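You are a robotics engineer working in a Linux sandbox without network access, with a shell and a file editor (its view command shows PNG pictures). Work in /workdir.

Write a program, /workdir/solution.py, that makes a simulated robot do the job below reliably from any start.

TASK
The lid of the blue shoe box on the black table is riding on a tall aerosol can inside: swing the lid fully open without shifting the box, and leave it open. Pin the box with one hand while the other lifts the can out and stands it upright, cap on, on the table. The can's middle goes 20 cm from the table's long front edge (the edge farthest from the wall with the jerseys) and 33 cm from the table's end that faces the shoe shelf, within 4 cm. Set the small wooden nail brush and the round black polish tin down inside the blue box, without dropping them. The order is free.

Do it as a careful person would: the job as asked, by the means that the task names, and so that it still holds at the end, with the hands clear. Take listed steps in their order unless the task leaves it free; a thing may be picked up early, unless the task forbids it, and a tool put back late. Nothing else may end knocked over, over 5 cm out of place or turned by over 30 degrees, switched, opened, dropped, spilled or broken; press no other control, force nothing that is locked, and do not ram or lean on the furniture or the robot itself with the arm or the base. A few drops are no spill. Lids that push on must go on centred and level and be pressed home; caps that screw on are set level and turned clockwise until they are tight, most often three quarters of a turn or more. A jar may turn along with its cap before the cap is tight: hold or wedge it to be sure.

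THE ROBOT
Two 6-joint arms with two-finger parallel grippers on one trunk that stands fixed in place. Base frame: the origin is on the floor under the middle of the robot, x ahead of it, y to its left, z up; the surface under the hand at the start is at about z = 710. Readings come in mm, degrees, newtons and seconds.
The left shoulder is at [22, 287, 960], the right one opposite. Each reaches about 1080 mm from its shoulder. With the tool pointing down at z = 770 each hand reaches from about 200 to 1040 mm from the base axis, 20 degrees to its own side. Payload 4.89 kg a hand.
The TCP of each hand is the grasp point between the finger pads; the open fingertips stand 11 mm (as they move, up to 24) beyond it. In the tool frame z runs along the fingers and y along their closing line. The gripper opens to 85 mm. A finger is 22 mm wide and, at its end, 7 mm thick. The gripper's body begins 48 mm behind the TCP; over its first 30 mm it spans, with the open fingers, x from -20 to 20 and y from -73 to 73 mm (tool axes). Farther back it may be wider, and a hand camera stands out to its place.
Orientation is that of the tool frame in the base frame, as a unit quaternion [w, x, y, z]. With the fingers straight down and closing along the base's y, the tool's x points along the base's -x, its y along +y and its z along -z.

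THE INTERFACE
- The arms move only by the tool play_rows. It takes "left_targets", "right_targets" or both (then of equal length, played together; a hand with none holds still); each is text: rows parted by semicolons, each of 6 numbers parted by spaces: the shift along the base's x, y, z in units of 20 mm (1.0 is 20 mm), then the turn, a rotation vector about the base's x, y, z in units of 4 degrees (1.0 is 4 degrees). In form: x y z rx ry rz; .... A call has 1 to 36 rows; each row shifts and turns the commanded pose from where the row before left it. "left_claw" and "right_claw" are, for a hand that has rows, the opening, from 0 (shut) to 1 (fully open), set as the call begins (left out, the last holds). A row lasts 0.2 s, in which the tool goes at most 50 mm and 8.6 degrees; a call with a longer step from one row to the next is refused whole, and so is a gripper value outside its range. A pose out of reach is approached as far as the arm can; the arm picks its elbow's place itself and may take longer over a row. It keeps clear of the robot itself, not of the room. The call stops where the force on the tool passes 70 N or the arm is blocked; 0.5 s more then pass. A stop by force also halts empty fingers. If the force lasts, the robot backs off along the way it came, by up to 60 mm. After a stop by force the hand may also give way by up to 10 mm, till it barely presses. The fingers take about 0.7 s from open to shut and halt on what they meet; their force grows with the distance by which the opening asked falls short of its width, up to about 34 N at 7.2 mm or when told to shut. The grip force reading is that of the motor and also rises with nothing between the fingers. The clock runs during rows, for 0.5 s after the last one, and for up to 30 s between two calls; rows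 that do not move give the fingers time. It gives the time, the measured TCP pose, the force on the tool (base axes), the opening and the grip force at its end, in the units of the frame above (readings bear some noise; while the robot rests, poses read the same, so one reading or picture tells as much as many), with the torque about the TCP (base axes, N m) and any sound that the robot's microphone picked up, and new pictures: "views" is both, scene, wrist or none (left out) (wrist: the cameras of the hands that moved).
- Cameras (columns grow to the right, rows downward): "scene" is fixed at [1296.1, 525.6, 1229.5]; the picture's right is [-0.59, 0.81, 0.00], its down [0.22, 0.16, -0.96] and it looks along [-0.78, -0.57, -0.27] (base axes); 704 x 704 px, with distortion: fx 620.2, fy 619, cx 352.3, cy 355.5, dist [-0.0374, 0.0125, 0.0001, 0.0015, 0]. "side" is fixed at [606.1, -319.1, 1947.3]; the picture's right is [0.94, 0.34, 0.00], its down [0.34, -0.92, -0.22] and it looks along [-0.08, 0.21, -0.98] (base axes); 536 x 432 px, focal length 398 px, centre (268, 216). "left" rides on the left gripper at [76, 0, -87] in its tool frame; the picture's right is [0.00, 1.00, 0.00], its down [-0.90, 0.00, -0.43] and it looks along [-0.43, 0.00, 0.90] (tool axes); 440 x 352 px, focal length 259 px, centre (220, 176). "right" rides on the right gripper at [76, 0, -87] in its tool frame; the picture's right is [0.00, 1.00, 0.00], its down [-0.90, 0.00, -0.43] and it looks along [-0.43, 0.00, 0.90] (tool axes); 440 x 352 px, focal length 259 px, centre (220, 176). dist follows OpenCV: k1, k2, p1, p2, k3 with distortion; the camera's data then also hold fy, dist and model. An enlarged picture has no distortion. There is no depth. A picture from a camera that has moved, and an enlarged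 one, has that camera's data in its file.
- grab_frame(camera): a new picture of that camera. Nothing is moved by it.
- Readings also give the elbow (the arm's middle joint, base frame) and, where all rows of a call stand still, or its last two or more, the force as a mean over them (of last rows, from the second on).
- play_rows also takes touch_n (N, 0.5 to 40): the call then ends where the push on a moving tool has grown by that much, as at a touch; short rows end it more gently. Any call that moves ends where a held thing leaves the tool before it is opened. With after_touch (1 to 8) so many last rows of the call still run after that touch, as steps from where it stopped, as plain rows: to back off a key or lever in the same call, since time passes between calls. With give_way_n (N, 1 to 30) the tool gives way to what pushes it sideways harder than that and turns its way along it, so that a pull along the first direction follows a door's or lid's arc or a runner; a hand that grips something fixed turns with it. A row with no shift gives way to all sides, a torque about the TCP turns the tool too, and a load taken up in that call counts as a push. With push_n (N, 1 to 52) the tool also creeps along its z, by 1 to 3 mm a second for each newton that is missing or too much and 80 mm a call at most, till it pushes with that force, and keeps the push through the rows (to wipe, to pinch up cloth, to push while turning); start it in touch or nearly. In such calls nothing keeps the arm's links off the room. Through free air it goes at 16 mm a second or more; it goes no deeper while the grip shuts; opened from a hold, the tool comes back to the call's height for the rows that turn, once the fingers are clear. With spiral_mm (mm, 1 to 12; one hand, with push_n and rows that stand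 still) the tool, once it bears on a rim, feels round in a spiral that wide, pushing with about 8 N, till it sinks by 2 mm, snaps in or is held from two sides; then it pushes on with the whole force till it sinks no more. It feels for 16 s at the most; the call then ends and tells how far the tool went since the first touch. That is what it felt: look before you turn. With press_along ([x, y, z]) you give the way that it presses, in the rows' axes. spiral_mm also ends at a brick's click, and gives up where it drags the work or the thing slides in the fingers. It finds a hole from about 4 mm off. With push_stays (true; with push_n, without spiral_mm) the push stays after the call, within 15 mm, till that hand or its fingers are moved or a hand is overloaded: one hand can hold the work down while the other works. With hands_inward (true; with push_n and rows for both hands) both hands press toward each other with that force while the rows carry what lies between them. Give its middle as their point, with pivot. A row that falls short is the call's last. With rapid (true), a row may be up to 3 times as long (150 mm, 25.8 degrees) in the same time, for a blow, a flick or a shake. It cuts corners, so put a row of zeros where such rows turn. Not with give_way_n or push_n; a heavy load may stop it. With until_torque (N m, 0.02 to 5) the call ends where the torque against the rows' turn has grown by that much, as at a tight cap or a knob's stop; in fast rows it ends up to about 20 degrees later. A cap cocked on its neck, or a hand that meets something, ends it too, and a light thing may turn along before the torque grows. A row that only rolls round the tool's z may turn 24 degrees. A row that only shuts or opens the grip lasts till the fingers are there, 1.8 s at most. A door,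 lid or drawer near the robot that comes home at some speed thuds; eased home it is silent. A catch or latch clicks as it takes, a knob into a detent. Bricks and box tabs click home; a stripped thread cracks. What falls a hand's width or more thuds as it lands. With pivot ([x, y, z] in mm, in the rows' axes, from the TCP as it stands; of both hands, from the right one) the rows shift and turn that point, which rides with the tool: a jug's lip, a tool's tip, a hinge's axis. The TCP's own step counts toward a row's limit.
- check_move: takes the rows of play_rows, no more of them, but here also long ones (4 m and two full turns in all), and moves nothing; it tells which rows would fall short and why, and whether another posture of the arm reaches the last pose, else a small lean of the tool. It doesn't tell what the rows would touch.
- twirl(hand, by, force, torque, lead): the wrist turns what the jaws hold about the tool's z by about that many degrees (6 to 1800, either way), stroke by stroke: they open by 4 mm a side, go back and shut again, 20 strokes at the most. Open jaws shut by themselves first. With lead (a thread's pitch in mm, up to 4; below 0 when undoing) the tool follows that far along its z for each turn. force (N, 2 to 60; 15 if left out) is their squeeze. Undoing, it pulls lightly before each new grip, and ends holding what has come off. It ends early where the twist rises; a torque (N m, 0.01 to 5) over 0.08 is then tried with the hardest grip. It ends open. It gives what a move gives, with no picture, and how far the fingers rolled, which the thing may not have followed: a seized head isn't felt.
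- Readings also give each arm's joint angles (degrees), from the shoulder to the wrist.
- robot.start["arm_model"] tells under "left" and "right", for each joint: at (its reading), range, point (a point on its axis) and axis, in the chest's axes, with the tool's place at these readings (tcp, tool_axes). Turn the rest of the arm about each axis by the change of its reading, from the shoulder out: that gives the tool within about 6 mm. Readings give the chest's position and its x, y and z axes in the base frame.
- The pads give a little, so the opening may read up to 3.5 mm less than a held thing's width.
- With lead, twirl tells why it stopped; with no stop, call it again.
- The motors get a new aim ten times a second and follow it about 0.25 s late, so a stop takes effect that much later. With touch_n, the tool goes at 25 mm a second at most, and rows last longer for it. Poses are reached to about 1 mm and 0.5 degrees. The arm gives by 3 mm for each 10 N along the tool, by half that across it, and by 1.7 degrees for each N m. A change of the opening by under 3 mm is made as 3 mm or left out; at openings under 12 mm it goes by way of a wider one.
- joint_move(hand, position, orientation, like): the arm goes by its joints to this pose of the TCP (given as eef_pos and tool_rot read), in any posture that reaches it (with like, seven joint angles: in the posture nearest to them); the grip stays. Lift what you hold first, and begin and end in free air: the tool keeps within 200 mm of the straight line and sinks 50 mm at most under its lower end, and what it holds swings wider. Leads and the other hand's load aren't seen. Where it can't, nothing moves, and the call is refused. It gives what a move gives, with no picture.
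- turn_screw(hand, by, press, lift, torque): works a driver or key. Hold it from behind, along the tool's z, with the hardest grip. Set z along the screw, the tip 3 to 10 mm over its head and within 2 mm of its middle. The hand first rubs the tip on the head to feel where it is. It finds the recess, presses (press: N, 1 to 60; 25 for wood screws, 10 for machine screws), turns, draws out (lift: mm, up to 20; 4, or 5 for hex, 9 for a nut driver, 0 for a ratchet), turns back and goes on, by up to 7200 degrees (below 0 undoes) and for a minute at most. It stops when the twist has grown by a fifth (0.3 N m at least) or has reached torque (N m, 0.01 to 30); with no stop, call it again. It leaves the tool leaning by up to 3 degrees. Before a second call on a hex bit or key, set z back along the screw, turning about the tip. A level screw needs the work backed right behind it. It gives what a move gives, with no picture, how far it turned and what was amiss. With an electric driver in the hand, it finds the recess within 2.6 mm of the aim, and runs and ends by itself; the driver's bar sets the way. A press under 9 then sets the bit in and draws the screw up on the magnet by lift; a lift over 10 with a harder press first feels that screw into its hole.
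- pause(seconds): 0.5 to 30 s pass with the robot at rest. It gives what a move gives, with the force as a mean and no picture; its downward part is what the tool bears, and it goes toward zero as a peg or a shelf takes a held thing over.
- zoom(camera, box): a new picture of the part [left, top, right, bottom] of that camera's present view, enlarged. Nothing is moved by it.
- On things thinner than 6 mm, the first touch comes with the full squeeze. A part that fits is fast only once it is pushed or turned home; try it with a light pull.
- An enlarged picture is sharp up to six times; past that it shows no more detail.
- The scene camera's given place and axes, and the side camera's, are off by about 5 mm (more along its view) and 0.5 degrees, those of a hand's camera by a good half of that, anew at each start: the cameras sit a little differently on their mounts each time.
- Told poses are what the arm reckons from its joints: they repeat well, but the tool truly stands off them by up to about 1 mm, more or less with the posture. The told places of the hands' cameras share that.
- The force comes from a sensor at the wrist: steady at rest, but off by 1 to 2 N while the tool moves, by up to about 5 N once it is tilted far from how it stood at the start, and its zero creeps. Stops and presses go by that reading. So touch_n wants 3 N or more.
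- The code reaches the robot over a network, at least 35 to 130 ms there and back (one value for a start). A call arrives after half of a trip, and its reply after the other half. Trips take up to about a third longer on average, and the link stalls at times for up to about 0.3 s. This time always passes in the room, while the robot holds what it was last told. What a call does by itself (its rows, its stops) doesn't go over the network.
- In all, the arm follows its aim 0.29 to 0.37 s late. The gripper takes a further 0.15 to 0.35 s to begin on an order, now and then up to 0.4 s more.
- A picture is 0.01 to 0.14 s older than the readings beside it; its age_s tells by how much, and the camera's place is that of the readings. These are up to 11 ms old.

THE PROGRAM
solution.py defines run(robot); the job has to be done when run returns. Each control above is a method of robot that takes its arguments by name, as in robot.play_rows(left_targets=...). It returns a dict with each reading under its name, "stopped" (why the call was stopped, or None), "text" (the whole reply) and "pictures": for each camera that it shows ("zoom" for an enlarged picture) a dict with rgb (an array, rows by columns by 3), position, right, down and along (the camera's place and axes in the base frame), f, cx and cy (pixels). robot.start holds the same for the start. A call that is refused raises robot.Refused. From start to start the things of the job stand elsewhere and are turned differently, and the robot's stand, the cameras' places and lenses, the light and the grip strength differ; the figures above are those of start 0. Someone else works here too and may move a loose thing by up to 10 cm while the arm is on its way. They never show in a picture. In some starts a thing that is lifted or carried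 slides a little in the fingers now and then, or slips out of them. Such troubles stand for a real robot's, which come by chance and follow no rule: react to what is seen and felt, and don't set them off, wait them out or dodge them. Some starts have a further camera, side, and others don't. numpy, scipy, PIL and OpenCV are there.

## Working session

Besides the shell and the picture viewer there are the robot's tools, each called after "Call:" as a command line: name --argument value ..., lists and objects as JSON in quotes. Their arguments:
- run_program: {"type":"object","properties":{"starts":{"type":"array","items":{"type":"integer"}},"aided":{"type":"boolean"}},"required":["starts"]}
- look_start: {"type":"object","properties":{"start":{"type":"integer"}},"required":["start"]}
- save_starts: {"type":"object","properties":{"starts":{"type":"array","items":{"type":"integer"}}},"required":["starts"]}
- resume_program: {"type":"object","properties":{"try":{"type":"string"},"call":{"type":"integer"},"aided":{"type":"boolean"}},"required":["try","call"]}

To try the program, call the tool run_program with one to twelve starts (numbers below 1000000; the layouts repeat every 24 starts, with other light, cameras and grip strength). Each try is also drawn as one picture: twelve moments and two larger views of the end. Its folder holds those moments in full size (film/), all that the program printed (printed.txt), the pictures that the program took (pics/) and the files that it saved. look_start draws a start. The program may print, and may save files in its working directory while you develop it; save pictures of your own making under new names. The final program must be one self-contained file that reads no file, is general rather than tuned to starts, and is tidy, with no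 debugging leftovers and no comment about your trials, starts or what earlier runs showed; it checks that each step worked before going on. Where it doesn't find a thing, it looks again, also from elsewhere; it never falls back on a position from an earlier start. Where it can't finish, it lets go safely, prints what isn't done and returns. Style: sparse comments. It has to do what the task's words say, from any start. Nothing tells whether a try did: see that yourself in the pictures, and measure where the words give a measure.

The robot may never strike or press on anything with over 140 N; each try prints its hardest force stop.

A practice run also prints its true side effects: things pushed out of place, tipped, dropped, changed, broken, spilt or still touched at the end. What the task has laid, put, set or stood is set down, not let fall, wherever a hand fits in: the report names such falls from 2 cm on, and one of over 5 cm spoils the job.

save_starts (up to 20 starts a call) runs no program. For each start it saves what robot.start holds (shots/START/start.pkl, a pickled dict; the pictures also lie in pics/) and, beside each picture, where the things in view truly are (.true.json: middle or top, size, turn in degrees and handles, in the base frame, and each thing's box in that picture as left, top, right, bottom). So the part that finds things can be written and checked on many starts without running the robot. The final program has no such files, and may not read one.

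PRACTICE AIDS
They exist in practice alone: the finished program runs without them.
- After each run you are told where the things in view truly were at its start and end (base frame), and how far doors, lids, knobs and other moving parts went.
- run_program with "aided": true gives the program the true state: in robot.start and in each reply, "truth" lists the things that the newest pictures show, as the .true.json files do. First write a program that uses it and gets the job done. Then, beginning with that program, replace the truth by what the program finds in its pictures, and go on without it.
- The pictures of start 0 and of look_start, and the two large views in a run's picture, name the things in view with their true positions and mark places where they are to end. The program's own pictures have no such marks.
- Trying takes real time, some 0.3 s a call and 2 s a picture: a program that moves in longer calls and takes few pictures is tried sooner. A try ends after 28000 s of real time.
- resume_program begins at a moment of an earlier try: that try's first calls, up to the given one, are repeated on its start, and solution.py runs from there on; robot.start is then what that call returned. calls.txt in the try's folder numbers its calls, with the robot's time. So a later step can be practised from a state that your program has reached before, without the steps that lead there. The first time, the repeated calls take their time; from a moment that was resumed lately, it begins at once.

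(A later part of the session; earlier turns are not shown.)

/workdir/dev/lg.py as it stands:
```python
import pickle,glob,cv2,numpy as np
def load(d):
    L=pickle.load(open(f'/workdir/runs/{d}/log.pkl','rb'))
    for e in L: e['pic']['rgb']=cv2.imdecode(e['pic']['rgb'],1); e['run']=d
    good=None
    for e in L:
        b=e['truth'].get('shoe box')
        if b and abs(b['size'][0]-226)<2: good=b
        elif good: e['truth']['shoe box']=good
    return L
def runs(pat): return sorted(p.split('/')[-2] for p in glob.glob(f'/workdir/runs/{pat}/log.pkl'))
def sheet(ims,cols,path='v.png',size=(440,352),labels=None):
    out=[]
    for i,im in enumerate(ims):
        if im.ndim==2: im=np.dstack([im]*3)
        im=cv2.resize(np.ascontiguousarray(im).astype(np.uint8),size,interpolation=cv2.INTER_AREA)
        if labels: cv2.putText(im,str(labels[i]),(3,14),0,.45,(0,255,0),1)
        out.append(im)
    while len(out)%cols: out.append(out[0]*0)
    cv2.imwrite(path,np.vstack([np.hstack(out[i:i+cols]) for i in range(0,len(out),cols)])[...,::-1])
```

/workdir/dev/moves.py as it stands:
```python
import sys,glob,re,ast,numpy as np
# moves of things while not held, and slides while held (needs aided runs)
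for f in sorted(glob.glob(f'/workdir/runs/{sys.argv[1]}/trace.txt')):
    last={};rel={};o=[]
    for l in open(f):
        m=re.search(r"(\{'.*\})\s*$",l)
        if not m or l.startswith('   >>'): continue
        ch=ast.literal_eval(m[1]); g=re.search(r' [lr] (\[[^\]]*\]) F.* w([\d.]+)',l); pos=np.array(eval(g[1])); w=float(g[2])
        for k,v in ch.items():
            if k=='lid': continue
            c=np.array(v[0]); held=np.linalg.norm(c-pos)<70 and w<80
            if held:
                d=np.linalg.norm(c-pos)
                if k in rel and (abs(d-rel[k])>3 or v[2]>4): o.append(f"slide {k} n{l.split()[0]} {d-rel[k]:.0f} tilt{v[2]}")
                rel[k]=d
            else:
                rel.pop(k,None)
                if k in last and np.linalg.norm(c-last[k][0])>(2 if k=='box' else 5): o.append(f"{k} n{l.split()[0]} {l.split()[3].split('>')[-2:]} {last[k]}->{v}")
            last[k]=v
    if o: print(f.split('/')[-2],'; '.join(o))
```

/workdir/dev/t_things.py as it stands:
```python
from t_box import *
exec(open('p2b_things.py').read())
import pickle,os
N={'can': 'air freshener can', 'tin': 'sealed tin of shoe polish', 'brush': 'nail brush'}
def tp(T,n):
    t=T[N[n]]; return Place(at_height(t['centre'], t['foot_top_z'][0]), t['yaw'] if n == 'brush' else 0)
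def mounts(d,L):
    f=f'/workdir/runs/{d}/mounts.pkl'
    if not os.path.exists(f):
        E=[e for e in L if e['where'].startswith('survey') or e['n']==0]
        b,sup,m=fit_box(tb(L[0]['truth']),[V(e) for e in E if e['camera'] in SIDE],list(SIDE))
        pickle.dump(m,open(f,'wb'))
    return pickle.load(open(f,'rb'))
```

Call:
run_program --starts '[4800,4801,4803,4804,4807,4814,4817,4818,4819,4820,4821,4822]' --aided true

```text
start 4800: the program ran to its end; ended at 309 s after 115 calls; force stops 0; side effects: none; picture: runs/016_start4800/film.png
truly, at the start (base frame, mm): shoe box lid middle [668.0, 10.0, 896.0], turned to 33.3 degrees (shut 0.0, open 165.0); shoe box middle [667.0, 14.0, 769.0], turned 109.0 degrees; air freshener can middle [646.0, 76.0, 810.0], turned -161.0 degrees; black table middle [1015.0, -50.0, 355.0], turned -90.0 degrees; nail brush middle [764.0, -445.0, 727.0], turned -80.0 degrees; blue shoe box top [667.0, 14.0, 713.0], turned 109.0 degrees; sealed tin of shoe polish middle [713.0, -328.0, 721.0], turned 40.0 degrees; lid middle [646.0, 76.0, 903.0], turned -161.0 degrees
truly, at the end (base frame, mm): shoe box lid middle [747.0, -209.0, 867.0], turned to 165.0 degrees (shut 0.0, open 165.0); shoe box middle [669.0, 13.0, 769.0], turned 109.0 degrees; air freshener can middle [557.0, 278.0, 807.0], turned -161.0 degrees; black table middle [1015.0, -50.0, 355.0], turned -90.0 degrees; nail brush middle [600.0, -10.0, 730.0], turned -120.0 degrees; blue shoe box top [669.0, 13.0, 713.0], turned 109.0 degrees; sealed tin of shoe polish middle [731.0, 35.0, 724.0], turned 55.0 degrees; lid middle [557.0, 278.0, 900.0], turned -161.0 degrees
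truly, parts that move: shoe box lid turns from 0 (shut) to 165 (open) degrees: 33.3 at the start, 33.3 to 165 on the way, 165 at the end; front short carton flap turns from 0 (shut) to 160 (open) degrees: -0 at the start, -0 to -0 on the way, -0 at the end; left long carton flap turns from 0 (shut) to 160 (open) degrees: 0 at the start, 0 to 0 on the way, 0 at the end; right long carton flap turns from 0 (shut) to 160 (open) degrees: 0 at the start, 0 to 0 on the way, 0 at the end; shoe box lid turns from 0 (shut) to 165 (open) degrees: 165 at the start, 165 to 165 on the way, 165 at the end; shoe box lid turns from 0 (shut) to 165 (open) degrees: -0 at the start, -0 to -0 on the way, -0 at the end

start 4801: the program ran to its end; ended at 348 s after 132 calls; force stops 0; side effects: none; picture: runs/016_start4801/film.png
truly, at the start (base frame, mm): shoe box lid middle [612.0, -34.0, 896.0], turned to 33.3 degrees (shut 0.0, open 165.0); shoe box middle [613.0, -30.0, 769.0], turned 74.0 degrees; air freshener can middle [630.0, 33.0, 810.0], turned 164.0 degrees; black table middle [1015.0, -50.0, 355.0], turned -90.0 degrees; nail brush middle [738.0, -307.0, 727.0], turned 169.0 degrees; blue shoe box top [613.0, -30.0, 713.0], turned 74.0 degrees; sealed tin of shoe polish middle [711.0, -464.0, 721.0], turned 58.0 degrees; lid middle [630.0, 33.0, 903.0], turned 164.0 degrees
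truly, at the end (base frame, mm): shoe box lid middle [551.0, -257.0, 867.0], turned to 165.0 degrees (shut 0.0, open 165.0); shoe box middle [613.0, -30.0, 769.0], turned 75.0 degrees; air freshener can middle [561.0, 276.0, 807.0], turned 165.0 degrees; black table middle [1015.0, -50.0, 355.0], turned -90.0 degrees; nail brush middle [545.0, -11.0, 730.0], turned -45.0 degrees; blue shoe box top [613.0, -30.0, 713.0], turned 75.0 degrees; sealed tin of shoe polish middle [681.0, -50.0, 724.0], turned 73.0 degrees; lid middle [561.0, 276.0, 900.0], turned 165.0 degrees
truly, parts that move: shoe box lid turns from 0 (shut) to 165 (open) degrees: 33.3 at the start, 33.3 to 165 on the way, 165 at the end; right long carton flap turns from 0 (shut) to 160 (open) degrees: 0 at the start, 0 to 0 on the way, 0 at the end; left long carton flap turns from 0 (shut) to 160 (open) degrees: 0 at the start, 0 to 0 on the way, 0 at the end; shoe box lid turns from 0 (shut) to 165 (open) degrees: 165 at the start, 165 to 165 on the way, 165 at the end; shoe box lid turns from 0 (shut) to 165 (open) degrees: -0 at the start, -0 to -0 on the way, -0 at the end

start 4803: the program ran to its end; ended at 252 s after 93 calls; force stops 0; side effects: none; picture: runs/016_start4803/film.png
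truly, at the start (base frame, mm): shoe box lid middle [692.0, 7.0, 896.0], turned to 33.3 degrees (shut 0.0, open 165.0); shoe box middle [696.0, 8.0, 769.0], turned 6.0 degrees; air freshener can middle [761.0, 15.0, 810.0], turned 96.0 degrees; black table middle [1065.0, -50.0, 355.0], turned -90.0 degrees; nail brush middle [782.0, -251.0, 727.0], turned 61.0 degrees; sealed tin of shoe polish middle [731.0, -444.0, 721.0], turned 57.0 degrees
truly, at the end (base frame, mm): shoe box lid middle [462.0, -16.0, 867.0], turned to 165.0 degrees (shut 0.0, open 165.0); shoe box middle [696.0, 8.0, 769.0], turned 6.0 degrees; air freshener can middle [609.0, 277.0, 807.0], turned 96.0 degrees; black table middle [1065.0, -50.0, 355.0], turned -90.0 degrees; nail brush middle [690.0, 79.0, 730.0], turned 60.0 degrees; blue shoe box top [696.0, 8.0, 713.0], turned 6.0 degrees; sealed tin of shoe polish middle [703.0, -62.0, 724.0], turned -3.0 degrees; lid middle [609.0, 277.0, 900.0], turned 96.0 degrees
truly, parts that move: shoe box lid turns from 0 (shut) to 165 (open) degrees: 33.3 at the start, 33.3 to 165 on the way, 165 at the end; front short carton flap turns from 0 (shut) to 160 (open) degrees: -0 at the start, -0 to -0 on the way, -0 at the end; left long carton flap turns from 0 (shut) to 160 (open) degrees: 0 at the start, 0 to 0 on the way, 0 at the end; right long carton flap turns from 0 (shut) to 160 (open) degrees: 0 at the start, 0 to 0 on the way, 0 at the end; shoe box lid turns from 0 (shut) to 165 (open) degrees: 165 at the start, 165 to 165 on the way, 165 at the end; shoe box lid turns from 0 (shut) to 165 (open) degrees: -0 at the start, -0 to -0 on the way, -0 at the end

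start 4804: the program ran to its end; ended at 336 s after 129 calls; force stops 0; side effects: none; picture: runs/016_start4804/film.png
truly, at the start (base frame, mm): shoe box lid middle [695.0, 73.0, 896.0], turned to 33.3 degrees (shut 0.0, open 165.0); shoe box middle [696.0, 77.0, 769.0], turned 79.0 degrees; air freshener can middle [708.0, 141.0, 810.0], turned 169.0 degrees; black table middle [1015.0, 0.0, 355.0], turned -90.0 degrees; nail brush middle [665.0, -415.0, 727.0], turned -68.0 degrees; blue shoe box top [696.0, 77.0, 713.0], turned 79.0 degrees; sealed tin of shoe polish middle [678.0, -235.0, 721.0], turned -34.0 degrees
truly, at the end (base frame, mm): shoe box lid middle [651.0, -154.0, 867.0], turned to 165.0 degrees (shut 0.0, open 165.0); shoe box middle [696.0, 77.0, 769.0], turned 79.0 degrees; air freshener can middle [558.0, 326.0, 807.0], turned 169.0 degrees; black table middle [1015.0, 0.0, 355.0], turned -90.0 degrees; nail brush middle [624.0, 92.0, 730.0], turned 135.0 degrees; blue shoe box top [696.0, 77.0, 713.0], turned 79.0 degrees; sealed tin of shoe polish middle [765.0, 64.0, 724.0], turned -21.0 degrees; lid middle [558.0, 326.0, 900.0], turned 169.0 degrees
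truly, parts that move: shoe box lid turns from 0 (shut) to 165 (open) degrees: 33.3 at the start, 33.3 to 165 on the way, 165 at the end; front short carton flap turns from 0 (shut) to 160 (open) degrees: -0 at the start, -0 to -0 on the way, -0 at the end; shoe box lid turns from 0 (shut) to 165 (open) degrees: 165 at the start, 165 to 165 on the way, 165 at the end; shoe box lid turns from 0 (shut) to 165 (open) degrees: -0 at the start, -0 to -0 on the way, -0 at the end; left long carton flap turns from 0 (shut) to 160 (open) degrees: 0 at the start, 0 to 0 on the way, 0 at the end

start 4807: the program ran to its end; ended at 273 s after 102 calls; force stops 0; side effects: none; picture: runs/016_start4807/film.png
truly, at the start (base frame, mm): shoe box lid middle [714.0, 147.0, 896.0], turned to 33.3 degrees (shut 0.0, open 165.0); shoe box middle [710.0, 148.0, 769.0], turned 168.0 degrees; air freshener can middle [646.0, 161.0, 810.0], turned -102.0 degrees; black table middle [1065.0, 50.0, 355.0], turned -90.0 degrees; nail brush middle [686.0, -167.0, 727.0], turned 178.0 degrees; blue shoe box top [710.0, 148.0, 713.0], turned 168.0 degrees; sealed tin of shoe polish middle [787.0, -374.0, 721.0], turned 19.0 degrees; lid middle [646.0, 161.0, 903.0], turned -102.0 degrees
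truly, at the end (base frame, mm): shoe box lid middle [940.0, 100.0, 867.0], turned to 165.0 degrees (shut 0.0, open 165.0); shoe box middle [710.0, 148.0, 769.0], turned 168.0 degrees; air freshener can middle [606.0, 372.0, 807.0], turned -87.0 degrees; black table middle [1065.0, 50.0, 355.0], turned -90.0 degrees; nail brush middle [714.0, 180.0, 730.0], turned -150.0 degrees; blue shoe box top [710.0, 148.0, 713.0], turned 168.0 degrees; sealed tin of shoe polish middle [695.0, 79.0, 724.0], turned -42.0 degrees; lid middle [606.0, 372.0, 900.0], turned -87.0 degrees
truly, parts that move: shoe box lid turns from 0 (shut) to 165 (open) degrees: 33.3 at the start, 33.3 to 165 on the way, 165 at the end; left long carton flap turns from 0 (shut) to 160 (open) degrees: 0 at the start, 0 to 0 on the way, 0 at the end; right long carton flap turns from 0 (shut) to 160 (open) degrees: 0 at the start, 0 to 0 on the way, 0 at the end; shoe box lid turns from 0 (shut) to 165 (open) degrees: 165 at the start, 165 to 165 on the way, 165 at the end; shoe box lid turns from 0 (shut) to 165 (open) degrees: -0 at the start, -0 to -0 on the way, -0 at the end

start 4814: the program ran to its end; ended at 314 s after 117 calls; force stops 0; side effects: none; picture: runs/016_start4814/film.png
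truly, at the start (base frame, mm): shoe box lid middle [715.0, 28.0, 896.0], turned to 33.3 degrees (shut 0.0, open 165.0); shoe box middle [711.0, 29.0, 769.0], turned 172.0 degrees; air freshener can middle [647.0, 38.0, 810.0], turned -98.0 degrees; black table middle [1015.0, 0.0, 355.0], turned -90.0 degrees; nail brush middle [849.0, -251.0, 727.0], turned 95.0 degrees; blue shoe box top [711.0, 29.0, 713.0], turned 172.0 degrees; sealed tin of shoe polish middle [685.0, -423.0, 721.0], turned -132.0 degrees
truly, at the end (base frame, mm): shoe box lid middle [941.0, -5.0, 875.0], turned to 161.5 degrees (shut 0.0, open 165.0); shoe box middle [711.0, 28.0, 769.0], turned 172.0 degrees; air freshener can middle [558.0, 324.0, 807.0], turned -98.0 degrees; black table middle [1015.0, 0.0, 355.0], turned -90.0 degrees; nail brush middle [701.0, -40.0, 730.0], turned -60.0 degrees; blue shoe box top [711.0, 28.0, 713.0], turned 172.0 degrees; sealed tin of shoe polish middle [720.0, 100.0, 724.0], turned -87.0 degrees; lid middle [558.0, 324.0, 900.0], turned -98.0 degrees
truly, parts that move: shoe box lid turns from 0 (shut) to 165 (open) degrees: 33.3 at the start, 33.3 to 161.5 on the way, 161.5 at the end; left long carton flap turns from 0 (shut) to 160 (open) degrees: 0 at the start, 0 to 0.1 on the way, 0.1 at the end; right long carton flap turns from 0 (shut) to 160 (open) degrees: 0 at the start, 0 to 0 on the way, 0 at the end; front short carton flap turns from 0 (shut) to 160 (open) degrees: -0 at the start, -0 to -0 on the way, -0 at the end; shoe box lid turns from 0 (shut) to 165 (open) degrees: 33.3 at the start, 33.3 to 129.9 on the way, 129.9 at the end; shoe box lid turns from 0 (shut) to 165 (open) degrees: -0 at the start, -0 to -0 on the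 way, -0 at the end; shoe box lid turns from 0 (shut) to 165 (open) degrees: 161.5 at the start, 161.4 to 161.5 on the way, 161.5 at the end

start 4817: the program ran to its end; ended at 305 s after 109 calls; force stops 0; side effects: none; picture: runs/016_start4817/film.png
truly, at the start (base frame, mm): shoe box lid middle [620.0, 35.0, 896.0], turned to 33.3 degrees (shut 0.0, open 165.0); shoe box middle [622.0, 39.0, 769.0], turned 62.0 degrees; air freshener can middle [653.0, 96.0, 810.0], turned 152.0 degrees; black table middle [1015.0, -50.0, 355.0], turned -90.0 degrees; nail brush middle [796.0, -281.0, 727.0], turned 81.0 degrees; sealed tin of shoe polish middle [707.0, -294.0, 721.0], turned 62.0 degrees; lid middle [653.0, 96.0, 903.0], turned 152.0 degrees
truly, at the end (base frame, mm): shoe box lid middle [512.0, -169.0, 867.0], turned to 165.0 degrees (shut 0.0, open 165.0); shoe box middle [622.0, 39.0, 769.0], turned 62.0 degrees; air freshener can middle [556.0, 272.0, 807.0], turned 152.0 degrees; black table middle [1015.0, -50.0, 355.0], turned -90.0 degrees; nail brush middle [560.0, 75.0, 730.0], turned 120.0 degrees; blue shoe box top [622.0, 39.0, 713.0], turned 62.0 degrees; sealed tin of shoe polish middle [687.0, 6.0, 724.0], turned 62.0 degrees; lid middle [556.0, 272.0, 900.0], turned 152.0 degrees
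truly, parts that move: shoe box lid turns from 0 (shut) to 165 (open) degrees: 33.3 at the start, 33.3 to 165 on the way, 165 at the end; front short carton flap turns from 0 (shut) to 160 (open) degrees: -0 at the start, -0 to -0 on the way, -0 at the end; left long carton flap turns from 0 (shut) to 160 (open) degrees: 0 at the start, 0 to 0 on the way, 0 at the end; right long carton flap turns from 0 (shut) to 160 (open) degrees: 0 at the start, 0 to 0 on the way, 0 at the end; shoe box lid turns from 0 (shut) to 165 (open) degrees: 165 at the start, 165 to 165 on the way, 165 at the end; shoe box lid turns from 0 (shut) to 165 (open) degrees: -0 at the start, -0 to -0 on the way, -0 at the end

start 4818: the program ran to its end; ended at 272 s after 100 calls; force stops 0; side effects: none; picture: runs/016_start4818/film.png
truly, at the start (base frame, mm): shoe box lid middle [662.0, 109.0, 896.0], turned to 33.3 degrees (shut 0.0, open 165.0); shoe box middle [666.0, 108.0, 769.0], turned -19.0 degrees; air freshener can middle [728.0, 87.0, 810.0], turned 71.0 degrees; black table middle [1015.0, 50.0, 355.0], turned -90.0 degrees; nail brush middle [833.0, -203.0, 727.0], turned -97.0 degrees; blue shoe box top [666.0, 108.0, 713.0], turned -19.0 degrees; sealed tin of shoe polish middle [661.0, -234.0, 721.0], turned 8.0 degrees
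truly, at the end (base frame, mm): shoe box lid middle [443.0, 183.0, 867.0], turned to 165.0 degrees (shut 0.0, open 165.0); shoe box middle [666.0, 108.0, 769.0], turned -19.0 degrees; air freshener can middle [560.0, 378.0, 807.0], turned 71.0 degrees; black table middle [1015.0, 50.0, 355.0], turned -90.0 degrees; nail brush middle [724.0, 165.0, 730.0], turned -75.0 degrees; blue shoe box top [666.0, 108.0, 713.0], turned -19.0 degrees; sealed tin of shoe polish middle [644.0, 42.0, 724.0], turned -37.0 degrees; lid middle [560.0, 378.0, 900.0], turned 71.0 degrees
truly, parts that move: shoe box lid turns from 0 (shut) to 165 (open) degrees: 33.3 at the start, 33.3 to 165 on the way, 165 at the end; shoe box lid turns from 0 (shut) to 165 (open) degrees: 33.3 at the start, 33.3 to 165 on the way, 165 at the end; shoe box lid turns from 0 (shut) to 165 (open) degrees: -0 at the start, -0 to -0 on the way, -0 at the end; front short carton flap turns from 0 (shut) to 160 (open) degrees: -0 at the start, -0 to -0 on the way, -0 at the end; left long carton flap turns from 0 (shut) to 160 (open) degrees: 0 at the start, 0 to 0 on the way, 0 at the end; right long carton flap turns from 0 (shut) to 160 (open) degrees: 0 at the start, 0 to 0 on the way, 0 at the end

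start 4819: the program ran to its end; ended at 295 s after 110 calls; force stops 0; side effects: none; picture: runs/016_start4819/film.png
truly, at the start (base frame, mm): shoe box lid middle [668.0, 81.0, 896.0], turned to 33.3 degrees (shut 0.0, open 165.0); shoe box middle [670.0, 84.0, 769.0], turned 57.0 degrees; air freshener can middle [706.0, 138.0, 810.0], turned 147.0 degrees; black table middle [1065.0, 50.0, 355.0], turned -90.0 degrees; nail brush middle [815.0, -379.0, 727.0], turned 92.0 degrees; blue shoe box top [670.0, 84.0, 713.0], turned 57.0 degrees; sealed tin of shoe polish middle [688.0, -212.0, 721.0], turned 67.0 degrees; lid middle [706.0, 138.0, 903.0], turned 147.0 degrees
truly, at the end (base frame, mm): shoe box lid middle [541.0, -113.0, 867.0], turned to 165.0 degrees (shut 0.0, open 165.0); shoe box middle [670.0, 84.0, 769.0], turned 57.0 degrees; air freshener can middle [610.0, 376.0, 807.0], turned 146.0 degrees; black table middle [1065.0, 50.0, 355.0], turned -90.0 degrees; nail brush middle [611.0, 124.0, 730.0], turned -60.0 degrees; blue shoe box top [670.0, 84.0, 713.0], turned 57.0 degrees; sealed tin of shoe polish middle [729.0, 45.0, 724.0], turned 65.0 degrees; lid middle [610.0, 376.0, 900.0], turned 146.0 degrees
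truly, parts that move: shoe box lid turns from 0 (shut) to 165 (open) degrees: 33.3 at the start, 33.3 to 165 on the way, 165 at the end; front short carton flap turns from 0 (shut) to 160 (open) degrees: -0 at the start, -0 to -0 on the way, -0 at the end; left long carton flap turns from 0 (shut) to 160 (open) degrees: 0 at the start, 0 to 0 on the way, 0 at the end; shoe box lid turns from 0 (shut) to 165 (open) degrees: 165 at the start, 165 to 165 on the way, 165 at the end; shoe box lid turns from 0 (shut) to 165 (open) degrees: -0 at the start, -0 to -0 on the way, -0 at the end; right long carton flap turns from 0 (shut) to 160 (open) degrees: 0 at the start, 0 to 0 on the way, 0 at the end

start 4820: the program ran to its end; ended at 306 s after 111 calls; force stops 0; side effects: none; picture: runs/016_start4820/film.png
truly, at the start (base frame, mm): shoe box lid middle [651.0, 38.0, 896.0], turned to 33.3 degrees (shut 0.0, open 165.0); shoe box middle [648.0, 40.0, 769.0], turned 154.0 degrees; air freshener can middle [590.0, 69.0, 810.0], turned -116.0 degrees; black table middle [1015.0, 0.0, 355.0], turned -90.0 degrees; nail brush middle [692.0, -235.0, 727.0], turned 14.0 degrees; sealed tin of shoe polish middle [623.0, -389.0, 721.0], turned -98.0 degrees; lid middle [590.0, 69.0, 903.0], turned -116.0 degrees
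truly, at the end (base frame, mm): shoe box lid middle [859.0, -64.0, 867.0], turned to 165.0 degrees (shut 0.0, open 165.0); shoe box middle [648.0, 40.0, 769.0], turned 154.0 degrees; air freshener can middle [559.0, 327.0, 807.0], turned -116.0 degrees; black table middle [1015.0, 0.0, 355.0], turned -90.0 degrees; nail brush middle [617.0, -22.0, 730.0], turned -75.0 degrees; blue shoe box top [648.0, 40.0, 713.0], turned 154.0 degrees; sealed tin of shoe polish middle [677.0, 100.0, 724.0], turned -68.0 degrees; lid middle [559.0, 327.0, 900.0], turned -116.0 degrees
truly, parts that move: shoe box lid turns from 0 (shut) to 165 (open) degrees: 33.3 at the start, 33.3 to 165 on the way, 165 at the end; front short carton flap turns from 0 (shut) to 160 (open) degrees: -0 at the start, -0 to -0 on the way, -0 at the end; right long carton flap turns from 0 (shut) to 160 (open) degrees: 0 at the start, 0 to 0 on the way, 0 at the end; left long carton flap turns from 0 (shut) to 160 (open) degrees: 0 at the start, 0 to 0 on the way, 0 at the end; shoe box lid turns from 0 (shut) to 165 (open) degrees: 165 at the start, 165 to 165 on the way, 165 at the end; shoe box lid turns from 0 (shut) to 165 (open) degrees: -0 at the start, -0 to -0 on the way, -0 at the end

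start 4821: the program ran to its end; ended at 269 s after 100 calls; force stops 0; side effects: none; picture: runs/016_start4821/film.png
truly, at the start (base frame, mm): shoe box lid middle [672.0, -68.0, 896.0], turned to 33.3 degrees (shut 0.0, open 165.0); shoe box middle [673.0, -72.0, 769.0], turned -80.0 degrees; air freshener can middle [685.0, -136.0, 810.0], turned 10.0 degrees; black table middle [1065.0, -50.0, 355.0], turned -90.0 degrees; nail brush middle [750.0, -288.0, 727.0], turned 28.0 degrees; blue shoe box top [673.0, -72.0, 713.0], turned -80.0 degrees; sealed tin of shoe polish middle [695.0, -381.0, 721.0], turned -87.0 degrees; lid middle [685.0, -136.0, 903.0], turned 10.0 degrees
truly, at the end (base frame, mm): shoe box lid middle [632.0, 159.0, 867.0], turned to 165.0 degrees (shut 0.0, open 165.0); shoe box middle [673.0, -72.0, 769.0], turned -80.0 degrees; air freshener can middle [607.0, 304.0, 807.0], turned 25.0 degrees; black table middle [1065.0, -50.0, 355.0], turned -90.0 degrees; nail brush middle [607.0, -121.0, 730.0], turned 150.0 degrees; blue shoe box top [673.0, -72.0, 713.0], turned -80.0 degrees; sealed tin of shoe polish middle [737.0, -58.0, 724.0], turned -133.0 degrees; lid middle [607.0, 304.0, 900.0], turned 25.0 degrees
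truly, parts that move: shoe box lid turns from 0 (shut) to 165 (open) degrees: 33.3 at the start, 33.3 to 165 on the way, 165 at the end; front short carton flap turns from 0 (shut) to 160 (open) degrees: -0 at the start, -0 to -0 on the way, -0 at the end; left long carton flap turns from 0 (shut) to 160 (open) degrees: 0 at the start, 0 to 0 on the way, 0 at the end; right long carton flap turns from 0 (shut) to 160 (open) degrees: 0 at the start, 0 to 0 on the way, 0 at the end

start 4822: the program ran to its end; ended at 252 s after 93 calls; force stops 0; side effects: none; picture: runs/016_start4822/film.png
truly, at the start (base frame, mm): shoe box lid middle [686.0, 32.0, 896.0], turned to 33.3 degrees (shut 0.0, open 165.0); shoe box middle [690.0, 32.0, 769.0], turned -3.0 degrees; air freshener can middle [755.0, 29.0, 810.0], turned 87.0 degrees; black table middle [1015.0, 0.0, 355.0], turned -90.0 degrees; nail brush middle [811.0, -252.0, 727.0], turned -72.0 degrees; blue shoe box top [690.0, 32.0, 713.0], turned -3.0 degrees; sealed tin of shoe polish middle [723.0, -352.0, 721.0], turned -92.0 degrees; lid middle [755.0, 29.0, 903.0], turned 87.0 degrees
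truly, at the end (base frame, mm): shoe box lid middle [455.0, 43.0, 867.0], turned to 165.0 degrees (shut 0.0, open 165.0); shoe box middle [690.0, 32.0, 769.0], turned -3.0 degrees; air freshener can middle [561.0, 328.0, 807.0], turned 87.0 degrees; black table middle [1015.0, 0.0, 355.0], turned -90.0 degrees; nail brush middle [690.0, 104.0, 730.0], turned -45.0 degrees; blue shoe box top [690.0, 32.0, 713.0], turned -3.0 degrees; sealed tin of shoe polish middle [685.0, -39.0, 724.0], turned -152.0 degrees; lid middle [561.0, 328.0, 900.0], turned 87.0 degrees
truly, parts that move: shoe box lid turns from 0 (shut) to 165 (open) degrees: 33.3 at the start, 33.3 to 165 on the way, 165 at the end; shoe box lid turns from 0 (shut) to 165 (open) degrees: 33.3 at the start, 33.3 to 165 on the way, 165 at the end; shoe box lid turns from 0 (shut) to 165 (open) degrees: -0 at the start, -0 to -0 on the way, -0 at the end; front short carton flap turns from 0 (shut) to 160 (open) degrees: -0 at the start, -0 to -0 on the way, -0 at the end; left long carton flap turns from 0 (shut) to 160 (open) degrees: 0 at the start, 0 to 0 on the way, 0 at the end; right long carton flap turns from 0 (shut) to 160 (open) degrees: 0 at the start, 0 to 0 on the way, 0 at the end
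```

```bash
cd /workdir; grep -h "'box'" runs/016_start4800/trace.txt | cut -c1-330; python3 dev/moves.py '016_*' | cut -c1-200 | head -40; cat dev/sm.py; wc -l /tmp/l2.txt; grep -v '\[\]$' /tmp/l2.txt | cut -c1-250
```

```text
0 t=0.0 start  r [470.4, -305.8, 1224.8] F[0.0, 0.0, 0.0] w85.2  {'can': ((646, 76, 810), -161, 0), 'tin': ((713, -328, 721), 40, 0), 'brush': ((764, -445, 727), -80, 0), 'box': ((667, 14, 769), 109, 0), 'lid': 33.3}
42 t=110.4 play_rows work>see_to>open_lid r [582.5, -240.2, 1016.7] F[-0.1, -1.4, -1.5] w85.2  {'can': ((647, 74, 810), -160, 0), 'box': ((669, 13, 769), 110, 0), 'lid': 128.1}
58 t=152.2 play_rows work>see_to>move_can l [648.7, 72.7, 854.2] F[-2.0, 0.5, -1.9] w85.2  {'box': ((669, 13, 769), 109, 0), 'lid': 165.0}
016_start4800 box n42 ['see_to', 'open_lid'] ((667, 14, 769), 109, 0)->((669, 13, 769), 110, 0); brush n92 ['pick', 'close_in'] ((764, -445, 727), -80, 0)->((711, -482, 727), -82, 0); brush n93 ['stil
016_start4801 tin n24 ['pick', 'close_in'] ((711, -464, 721), 58, 0)->((711, -530, 722), 59, 0); tin n25 ['still_there', 'look'] ((711, -530, 722), 59, 0)->((712, -540, 722), 59, 0)
016_start4804 tin n74 ['pick', 'close_in'] ((510, -543, 722), -34, 0)->((569, -594, 722), -36, 0)
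016_start4814 brush n25 ['pick', 'close_in'] ((849, -251, 727), 95, 0)->((794, -221, 727), 89, 0); brush n26 ['still_there', 'look'] ((794, -221, 727), 89, 0)->((780, -213, 727), 90, 0); slide brush n
016_start4818 tin n59 ['pick', 'close_in'] ((661, -234, 721), 8, 0)->((729, -177, 722), 8, 0)
016_start4820 slide brush n99 -10 tilt0
016_start4821 brush n77 ['pick', 'close_in'] ((750, -288, 727), 28, 0)->((706, -256, 727), 27, 0)
import sys,glob,re,os
for f in sorted(glob.glob(f'/workdir/runs/{sys.argv[1]}/trace.txt')):
    T=open(f).read().split('\n'); o=[]
    for l in T:
        m=re.match(r'   >> look (\w+) (\S+)',l)
        if m: o.append(m[1][0]+m[2].lstrip('0')); continue
        m=re.match(r"   >> pick (\w+) Grip\(hand='(\w)\w+', turn=(\S+), tilt=(\S+), lean=(\S+)\)",l)
        if m: o.append(f"<{m[2]},{m[4]},{m[5]}>"); continue
        m=re.match(r'   >> box.*lid=([\d.]+)\) (.*)',l)
        if m: o.append(f"L{float(m[1]):.0f}:"+'/'.join(str(int(float(x))) for x in re.findall(r'[\d.]+',m[2]))); continue
        m=re.match(r'   >> (lowered|pin) (\S+)',l)
        if m: o.append(f"v{float(m[2]):.0f}"); continue
        if l.startswith('   >> survey'): continue
        if l.startswith('   >>'): o.append('['+l[6:150]+']'); continue
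        if re.search(r'\["|\[\'',l) and 'grab_frame' not in l and 'changed by as much' not in l: o.append('{'+l.split()[0]+' '+l.split()[3].split('>',1)[-1]+' '+l[re.search(r'\["|\[\'',l).start():][:170]+'}')
    print(f.split('/')[-2],' '.join(o))
60 /tmp/l2.txt
```

View /workdir/runs/016_start4821/film.png

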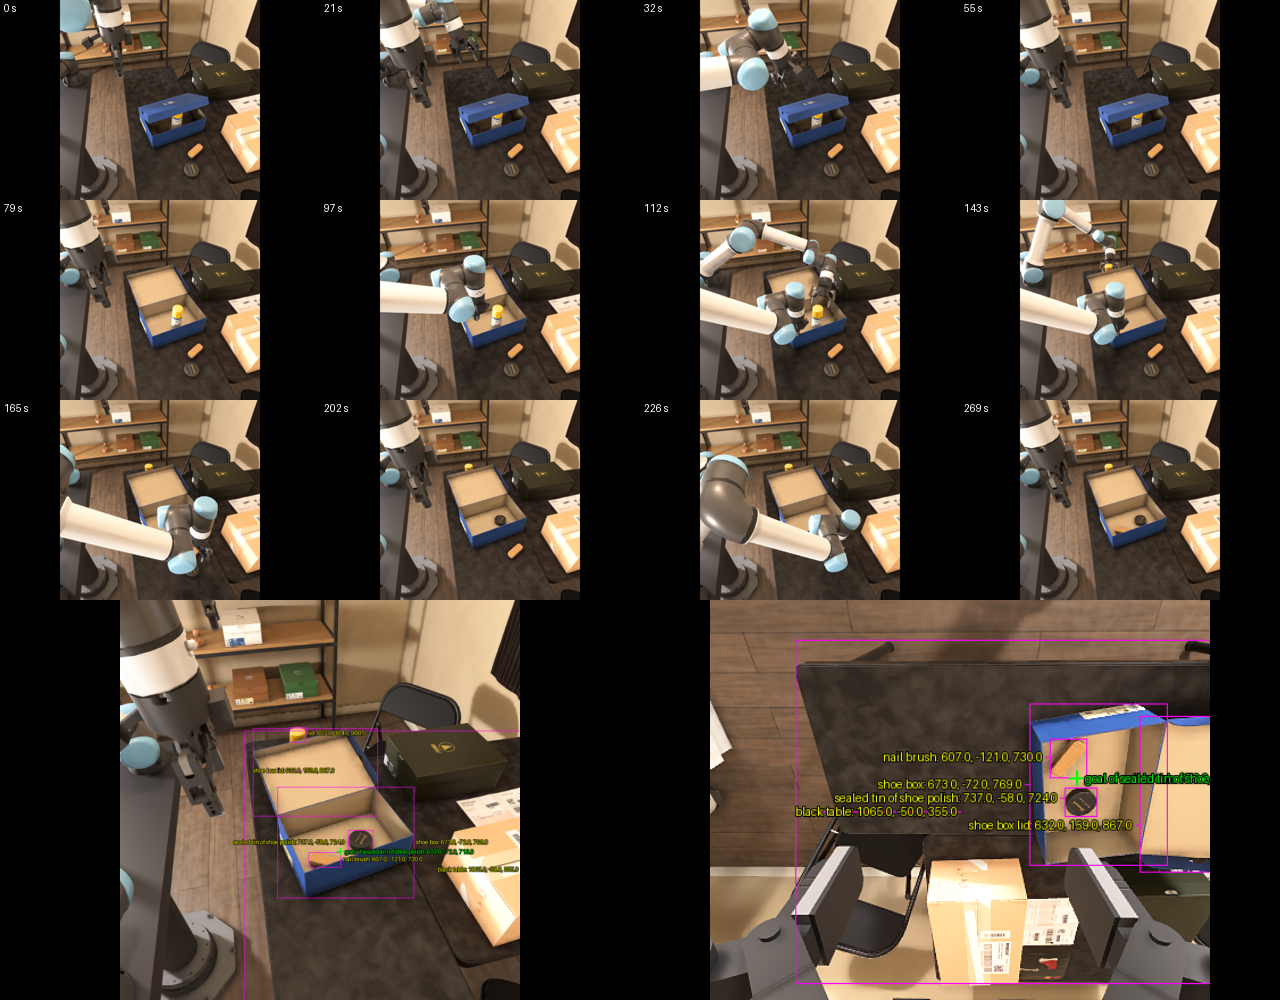

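```bash
cd /workdir; python3 dev/moves.py '016_start4814' ; F='s/the force on the tool changed by as much as was asked; the commanded pose now lies on the row.s line, as far along as the tool got/touch/; s/work>see_to>//'; sed -n '/^95 t/,/^105 t/p' runs/016_start4820/trace.txt | sed "$F" | cut -c1-250; echo; grep -A7 "pick>grasp" runs/016_start4814/trace.txt | sed "$F" | cut -c1-250; python3 dev/sm.py '016_*' | cut -c1-330
```

```text
016_start4814 brush n25 ['pick', 'close_in'] ((849, -251, 727), 95, 0)->((794, -221, 727), 89, 0); brush n26 ['still_there', 'look'] ((794, -221, 727), 89, 0)->((780, -213, 727), 90, 0); slide brush n105 -3 tilt0
95 t=264.0 grab_frame pack>bring>pick>close_in>still_there>look r [455.9, -239.4, 787.0] F[-0.3, 0.1, 0.4] w66.0 ['right'] 
   >> look brush 0.73 Place(foot=array([ 455.6, -239.3,  710. ]), yaw=45.0)
96 t=267.8 play_rows pack>bring>pick>close_in r [455.9, -239.6, 747.1] F[-0.1, -0.2, 0.2] w66.0  
97 t=267.8 grab_frame pack>bring>pick>close_in>still_there>look r [455.9, -239.6, 747.1] F[-0.1, -0.2, 0.2] w66.0 ['right'] 
   >> look brush 0.71 Place(foot=array([ 456.3, -239.3,  710. ]), yaw=45.0)
98 t=270.4 play_rows pack>bring>pick>close_in r [455.7, -239.8, 736.1] F[-0.2, -0.3, 0.6] w66.0  
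99 t=273.0 play_rows pack>bring>pick>grasp>set_opening r [455.7, -239.8, 736.2] F[-0.4, 0.0, 0.6] w35.7  {'brush': ((455, -241, 727), 45, 0)}
100 t=275.9 play_rows pack>bring>pick r [455.5, -238.5, 906.1] F[-0.1, -0.4, -0.8] w35.7  {'brush': ((455, -239, 897), 45, 0)}
101 t=281.3 play_rows pack>bring>travel r [617.9, -24.8, 909.5] F[-0.1, -0.1, -0.3] w35.7  {'brush': ((617, -23, 900), -75, 1)}
102 t=288.7 play_rows pack>bring>set_down>lower r [617.3, -24.8, 750.0] F[-0.3, 0.1, -0.2] w35.7  {'brush': ((617, -23, 741), -75, 0)}
103 t=291.9 play_rows pack>bring>set_down>lower r [617.3, -23.7, 739.5] F[-0.1, 0.2, 0.6] w35.7 ["stopped in row 13 (right hand): touch"] {'tin': ((677, 100, 724), -68, 0), 'brush': ((617, -22, 730), -75, 1)}
   >> lowered -0.40
104 t=294.3 play_rows pack>bring>set_down>set_opening r [617.3, -23.7, 739.5] F[-0.2, -0.5, 0.5] w66.3  {'brush': ((617, -22, 730), -75, 0)}
105 t=297.0 play_rows pack>bring r [617.1, -23.4, 909.8] F[0.1, 0.3, -0.2] w66.3  

36 t=82.1 play_rows open_lid>clear_away>bring>pick>grasp>set_opening r [780.9, -218.4, 738.8] F[0.0, 0.5, 0.1] w35.6  {'brush': ((781, -213, 727), 89, 0)}
37 t=85.0 play_rows open_lid>clear_away>bring>pick r [780.8, -262.2, 903.3] F[-0.4, 0.8, -0.3] w35.6  {'brush': ((781, -257, 891), 89, 0)}
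38 t=92.8 play_rows open_lid>clear_away>bring>travel r [509.8, -292.7, 909.1] F[0.8, 0.1, -0.9] w35.6  {'brush': ((511, -296, 897), -74, 0)}
39 t=100.3 play_rows open_lid>clear_away>bring>set_down>lower r [509.4, -292.9, 746.5] F[0.4, 0.6, -0.3] w35.6  {'brush': ((511, -297, 734), -75, 0)}
40 t=102.7 play_rows open_lid>clear_away>bring>set_down>lower r [509.6, -291.9, 739.3] F[0.5, 0.2, 0.7] w35.6 ["stopped in row 9 (right hand): touch"] {'brush': ((511, -296, 727), -75, 0)}
   >> lowered 0.34
41 t=105.4 play_rows open_lid>clear_away>bring>set_down>set_opening r [509.6, -292.0, 739.3] F[0.6, -0.3, 0.6] w66.3  
42 t=108.1 play_rows open_lid>clear_away>bring r [508.3, -292.3, 909.9] F[0.1, 0.5, -0.2] w66.3  
--
87 t=231.3 play_rows pack>bring>pick>grasp>set_opening r [683.7, -425.5, 728.9] F[-0.3, -0.1, 0.9] w73.6  {'tin': ((685, -425, 722), -132, 0)}
88 t=234.2 play_rows pack>bring>pick r [684.0, -426.1, 898.2] F[-0.2, 0.2, -0.7] w73.6  {'tin': ((685, -426, 891), -132, 0)}
89 t=240.0 play_rows pack>bring>travel r [719.6, 98.1, 901.5] F[0.1, -0.3, -0.9] w73.6  {'tin': ((720, 99, 894), -87, 0), 'lid': -0.0}
90 t=247.3 play_rows pack>bring>set_down>lower r [719.6, 97.9, 741.4] F[0.1, 0.1, -0.3] w73.6  {'tin': ((720, 99, 734), -87, 0)}
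91 t=250.2 play_rows pack>bring>set_down>lower r [719.5, 98.2, 732.1] F[-0.2, 0.3, 1.4] w73.6 ["stopped in row 12 (right hand): touch"] {'tin': ((720, 99, 725), -87, 1)}
   >> lowered 0.48
92 t=252.3 play_rows pack>bring>set_down>set_opening r [719.5, 98.2, 732.1] F[0.0, 0.4, 0.0] w85.1  {'tin': ((720, 100, 724), -87, 0)}
93 t=255.0 play_rows pack>bring r [720.0, 96.6, 900.5] F[-0.4, 0.4, -0.1] w85.1  
--
105 t=283.3 play_rows pack>bring>pick>grasp>set_opening r [510.2, -297.4, 736.7] F[0.2, 0.7, 0.4] w35.6  {'brush': ((510, -296, 727), -75, 0)}
106 t=286.1 play_rows pack>bring>pick r [509.7, -297.5, 906.1] F[0.0, -0.1, -0.5] w35.6  {'brush': ((510, -296, 896), -75, 0)}
107 t=290.3 play_rows pack>bring>travel r [700.8, -41.0, 909.8] F[-0.5, 0.1, -0.5] w35.6  {'brush': ((700, -40, 900), -60, 0)}
108 t=297.6 play_rows pack>bring>set_down>lower r [700.8, -41.4, 750.3] F[0.1, 0.1, -0.3] w35.6  {'brush': ((701, -40, 741), -60, 1)}
109 t=300.3 play_rows pack>bring>set_down>lower r [701.2, -41.2, 739.7] F[0.0, 0.0, 0.6] w35.6 ["stopped in row 11 (right hand): touch"] {'brush': ((701, -40, 730), -60, 0)}
   >> lowered -0.20
110 t=302.7 play_rows pack>bring>set_down>set_opening r [701.2, -41.1, 739.7] F[-0.3, 0.1, 0.5] w66.3  
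111 t=305.4 play_rows pack>bring r [699.6, -41.2, 909.8] F[-0.3, 0.4, -0.2] w66.3  
016_start4800 t.86 b.53 <r,0,0> t.84 t.81 t.56 v0 t.87 [swing right 161.0] L33:93/64/89/63 L163:86/61/81/68 c.81 v-1 c.65 v0 c.69 t.87 <r,0,0> t.82 t.77 t.53 v1 t.89 b.48 <r,0,0> b.72 b.14 <r,0,0> b.74 <r,0,0> b.72 b.72 b.68 v0 b.52 L163:90/60/88/68 c.66
016_start4801 t.78 b.51 <r,0,0> t.83 t.3 <r,0,0> t.8 <r,0,0> t.83 t.7 t.43 v1 t.82 <r,0,0> b.72 b.65 b.63 v-0 b.67 [swing left 161.0] L33:83/82/78/79 L166:76/77/74/77 c.84 v-0 c.66 v-0 c.61 t.79 <r,0,0> t.8 t.71 t.46 v-0 t.81 b.64 <r,0,0> b.69 b.69 b.66 v1 b.53 L165:80/77/77/76 c.54
016_start4803 t.79 b.53 [swing right 161.0] L33:86/87/81/83 L167:79/82/79/86 c.74 v-1 c.6 v0 c.61 t.82 <r,0,0> t.82 t.72 t.47 v0 t.8 b.52 <r,0,0> b.74 b.74 b.68 v0 b.51 L167:77/82/77/85 c.52
016_start4804 t.86 b.54 <r,0,0> t.79 t.72 t.41 v0 t.76 [swing left 161.0] L33:88/48/89/29 L165:88/78/88/78 c.93 v-1 c.61 v-0 c.53 t.84 <r,0,0> t.75 t.09 <r,0,0> t.78 <r,0,0> t.81 t.67 t.38 v1 t.86 b.55 <r,0,0> b.68 b.7 b.66 v0 b.55 L165:92/76/92/77 c.09 c.05 c.31 c.0 c.0 c.17 c.21 c.52
016_start4807 t.79 b.54 [swing right 161.0] L33:89/85/88/86 L168:95/88/95/82 c.82 v0 c.64 v1 c.56 t.79 <r,0,0> t.81 t.73 t.37 v1 t.81 b.51 <r,0,0> b.68 b.66 b.64 v0 b.56 L176:95/85/94/75 c.37 c.29 c.08 c.02 c.04 c.45
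016_start4814 t.83 b.44 <r,0,24> b.65 b.16 <r,0,24> b.73 <r,15,0> b.71 b.59 b.52 v0 b.7 [swing left 161.0] L33:91/77/91/79 L163:91/84/91/77 c.82 v-2 c.88 v1 c.82 t.85 <r,0,0> t.86 t.74 t.47 v0 t.82 b.63 <r,0,0> b.74 b.73 b.68 v-0 b.57 L163:91/83/90/77 c.61
016_start4817 t.86 b.47 <r,0,0> t.85 t.79 t.56 v1 t.86 [swing left 161.0] L33:75/72/75/61 L165:83/70/83/71 c.89 v-1 c.65 v0 c.76 t.81 <r,0,0> t.84 t.74 t.52 v1 t.85 b.54 <r,0,0> b.73 b.72 b.7 v0 b.5 L165:88/70/88/69 c.75
016_start4818 t.82 b.42 [swing left 161.0] L33:68/63/68/36 L165:82/75/81/75 c.9 v-1 c.67 v0 c.63 t.78 <r,0,0> t.84 t.1 <r,0,0> t.78 <r,0,0> t.81 t.78 t.52 v1 t.78 b.42 <r,0,16> b.61 b.66 b.66 v1 b.5 L165:83/74/80/75 c.71
016_start4819 t.86 b.45 <r,0,0> t.83 t.74 t.4 v1 t.82 [swing left 161.0] [box ShoeBox(x=669.30, y=83.39, yaw=56.55, lid=-7.74) [54.9 66.7] [80.  77.5]] L165:82/77/82/79 c.82 v-1 c.72 v0 c.74 t.78 <r,0,0> t.8 t.68 t.4 v0 t.85 b.43 <r,0,0> b.76 b.74 b.69 v-0 b.51 L166:91/78/91/78 c.66
016_start4820 t.83 b.6 <r,0,-24> b.69 b.69 b.67 v0 b.78 [swing right 161.0] L33:92/88/87/89 L166:95/63/95/64 c.78 v-1 c.75 v-0 c.72 t.85 <r,0,0> t.84 t.69 t.37 v1 t.77 b.73 <r,0,0> b.77 b.73 b.71 v-0 b.51 L166:95/62/95/64 c.56
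016_start4821 t.81 b.61 [swing right 161.0] L33:75/71/77/17 L165:74/80/73/77 c.71 v-0 c.65 v1 c.7 t.85 <r,0,0> t.66 t.77 t.5 v2 t.88 b.59 <r,0,0> b.76 b.26 <r,0,0> b.75 <r,0,-16> b.74 b.75 b.74 v1 b.47 L165:77/74/77/73 c.69
016_start4822 t.81 b.49 [swing left 161.0] L34:63/75/66/33 L167:64/84/63/86 c.96 v-1 c.73 v1 c.73 t.75 <r,0,0> t.83 t.75 t.55 v1 t.83 b.48 <r,0,8> b.73 b.68 b.66 v0 b.53 L167:69/84/68/86 c.64
```

```bash
cd /workdir/dev; for s in 4804 4807; do tail -32 ../runs/016_start$s/trace.txt | grep -B1 "look can" | grep -v '^--' | sed 's/work>see_to>//' | cut -c1-110 | paste - - ; done; cat > /tmp/a.py <<'E'
import sys; sys.path.insert(0,'/workdir/dev')
from lg import *
a=load('016_start4804')[-8:]; b=load('016_start4807')[-6:]
sel=[a[0],a[-2],a[-1],b[0],b[-2],b[-1]]
sheet([e['pic']['rgb'] for e in sel],3,'/workdir/dev/v.png',labels=[e['n'] for e in sel])
E
python3 /tmp/a.py; cat t_can.py
```

```text
116 t=308.4 grab_frame inspect>look l [399.5, 360.5, 1279.9] F[-0.2, 0.6, -0.5] w84.8 ['left'] 	   >> look can 0.09 Place(foot=array([560.6, 322.4, 710. ]), yaw=0)
118 t=313.0 grab_frame move_can>search>look_closely>look l [628.0, 142.2, 1092.2] F[0.0, 1.2, 0.0] w84.8 ['lef	   >> look can 0.05 Place(foot=array([781.1, 200.4, 710. ]), yaw=0)
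121 t=322.2 grab_frame move_can>search>look_closely>look r [637.9, 55.1, 1092.4] F[0.5, 0.3, -1.0] w85.1 ['rig	   >> look can 0.31 Place(foot=array([559.1, 316.8, 710. ]), yaw=0)
123 t=327.3 grab_frame move_can>search>look_from_rest>look r [400.8, -360.8, 1279.1] F[0.2, 0.2, -1.2] w85.1 [	   >> look can 0.0 Place(foot=array([ 857.8, -418.4,  710. ]), yaw=0)
124 t=327.3 grab_frame move_can>search>look_from_rest>look r [400.8, -360.8, 1279.1] F[0.2, 0.2, -1.2] w85.1 [	   >> look can 0.0 Place(foot=array([ 862.6, -416. ,  710. ]), yaw=0)
125 t=327.3 grab_frame move_can>search>look_from_rest>look l [399.4, 360.2, 1280.0] F[0.2, 0.5, -0.1] w84.8 ['	   >> look can 0.17 Place(foot=array([543.4, 145.6, 713. ]), yaw=0)
126 t=327.3 grab_frame move_can>search>look_from_rest>look l [399.4, 360.2, 1280.0] F[0.2, 0.5, -0.1] w84.8 ['	   >> look can 0.21 Place(foot=array([550.6, 149.2, 713. ]), yaw=0)
128 t=332.7 grab_frame move_can>search>look_from_rest>look_closely>look l [480.7, 188.1, 1092.9] F[-0.3, 1.2, 	   >> look can 0.52 Place(foot=array([558.2, 324.8, 710. ]), yaw=0)
93 t=252.1 grab_frame inspect>look l [399.5, 359.4, 1280.2] F[0.7, 0.4, -1.1] w85.3 ['left'] 	   >> look can 0.37 Place(foot=array([609.8, 366.8, 710. ]), yaw=0)
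95 t=256.4 grab_frame move_can>search>look_closely>look l [607.3, 184.0, 1092.6] F[0.5, 0.7, -0.2] w85.3 ['lef	   >> look can 0.29 Place(foot=array([604.9, 369.3, 710. ]), yaw=0)
98 t=265.9 grab_frame move_can>search>look_closely>look r [621.5, 98.2, 1091.9] F[0.3, -0.4, -0.2] w85.3 ['rig	   >> look can 0.08 Place(foot=array([598.9, 333.3, 710. ]), yaw=0)
100 t=271.6 grab_frame move_can>search>look_from_rest>look r [400.9, -359.5, 1281.0] F[0.5, -0.1, -0.3] w85.3 	   >> look can 0.02 Place(foot=array([ 958.6, -293.6,  710. ]), yaw=0)
101 t=271.6 grab_frame move_can>search>look_from_rest>look r [400.9, -359.5, 1281.0] F[0.5, -0.1, -0.3] w85.3 	   >> look can 0.04 Place(foot=array([ 934.6, -293.6,  710. ]), yaw=0)
102 t=271.6 grab_frame move_can>search>look_from_rest>look l [399.6, 360.3, 1280.1] F[0.4, 0.1, -0.1] w85.3 ['	   >> look can 0.45 Place(foot=array([609.4, 367.6, 710. ]), yaw=0)
from t_things import *
import sys
for d in runs(sys.argv[1]):
    L=load(d); m=mounts(d,L); t=L[0]['truth']['black table']['centre']; c=np.array([t[0]-656+285,t[1],710])
    out=[];fal=[]
    for e in L:
        if e['zoom'] or e['camera'] not in SIDE: continue
        p=tp(e['truth'],'can'); v=V(e).adjusted(m); b=tb(e['truth'])
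        if b.lid<100 or p.foot[2]>714 or 'pack' in e['where'] or e['reading'][e['camera']+'_gripper_width']<80: continue
        g=plane_grid(p.foot[:2]-30,p.foot[:2]+30,p.foot[2]+200,3)
        vis=bird_view(v,g,b)[1].mean()
        s,q=find_can(v,b,*((c,np.array([285,658])) if v.position[2]>1300 else (p.foot,200)))
        er=np.linalg.norm((q.foot-p.foot)[:2])
        if er<20: out.append(f"{e['n']}:{s:.2f}/h{v.position[2]-710:.0f}/{er:.1f}")
        else: fal.append(f"{e['n']}:{s:.2f}"+'!'*int(vis>.95))
    print(d,' '.join(out),' FALSE',' '.join(fal))
```

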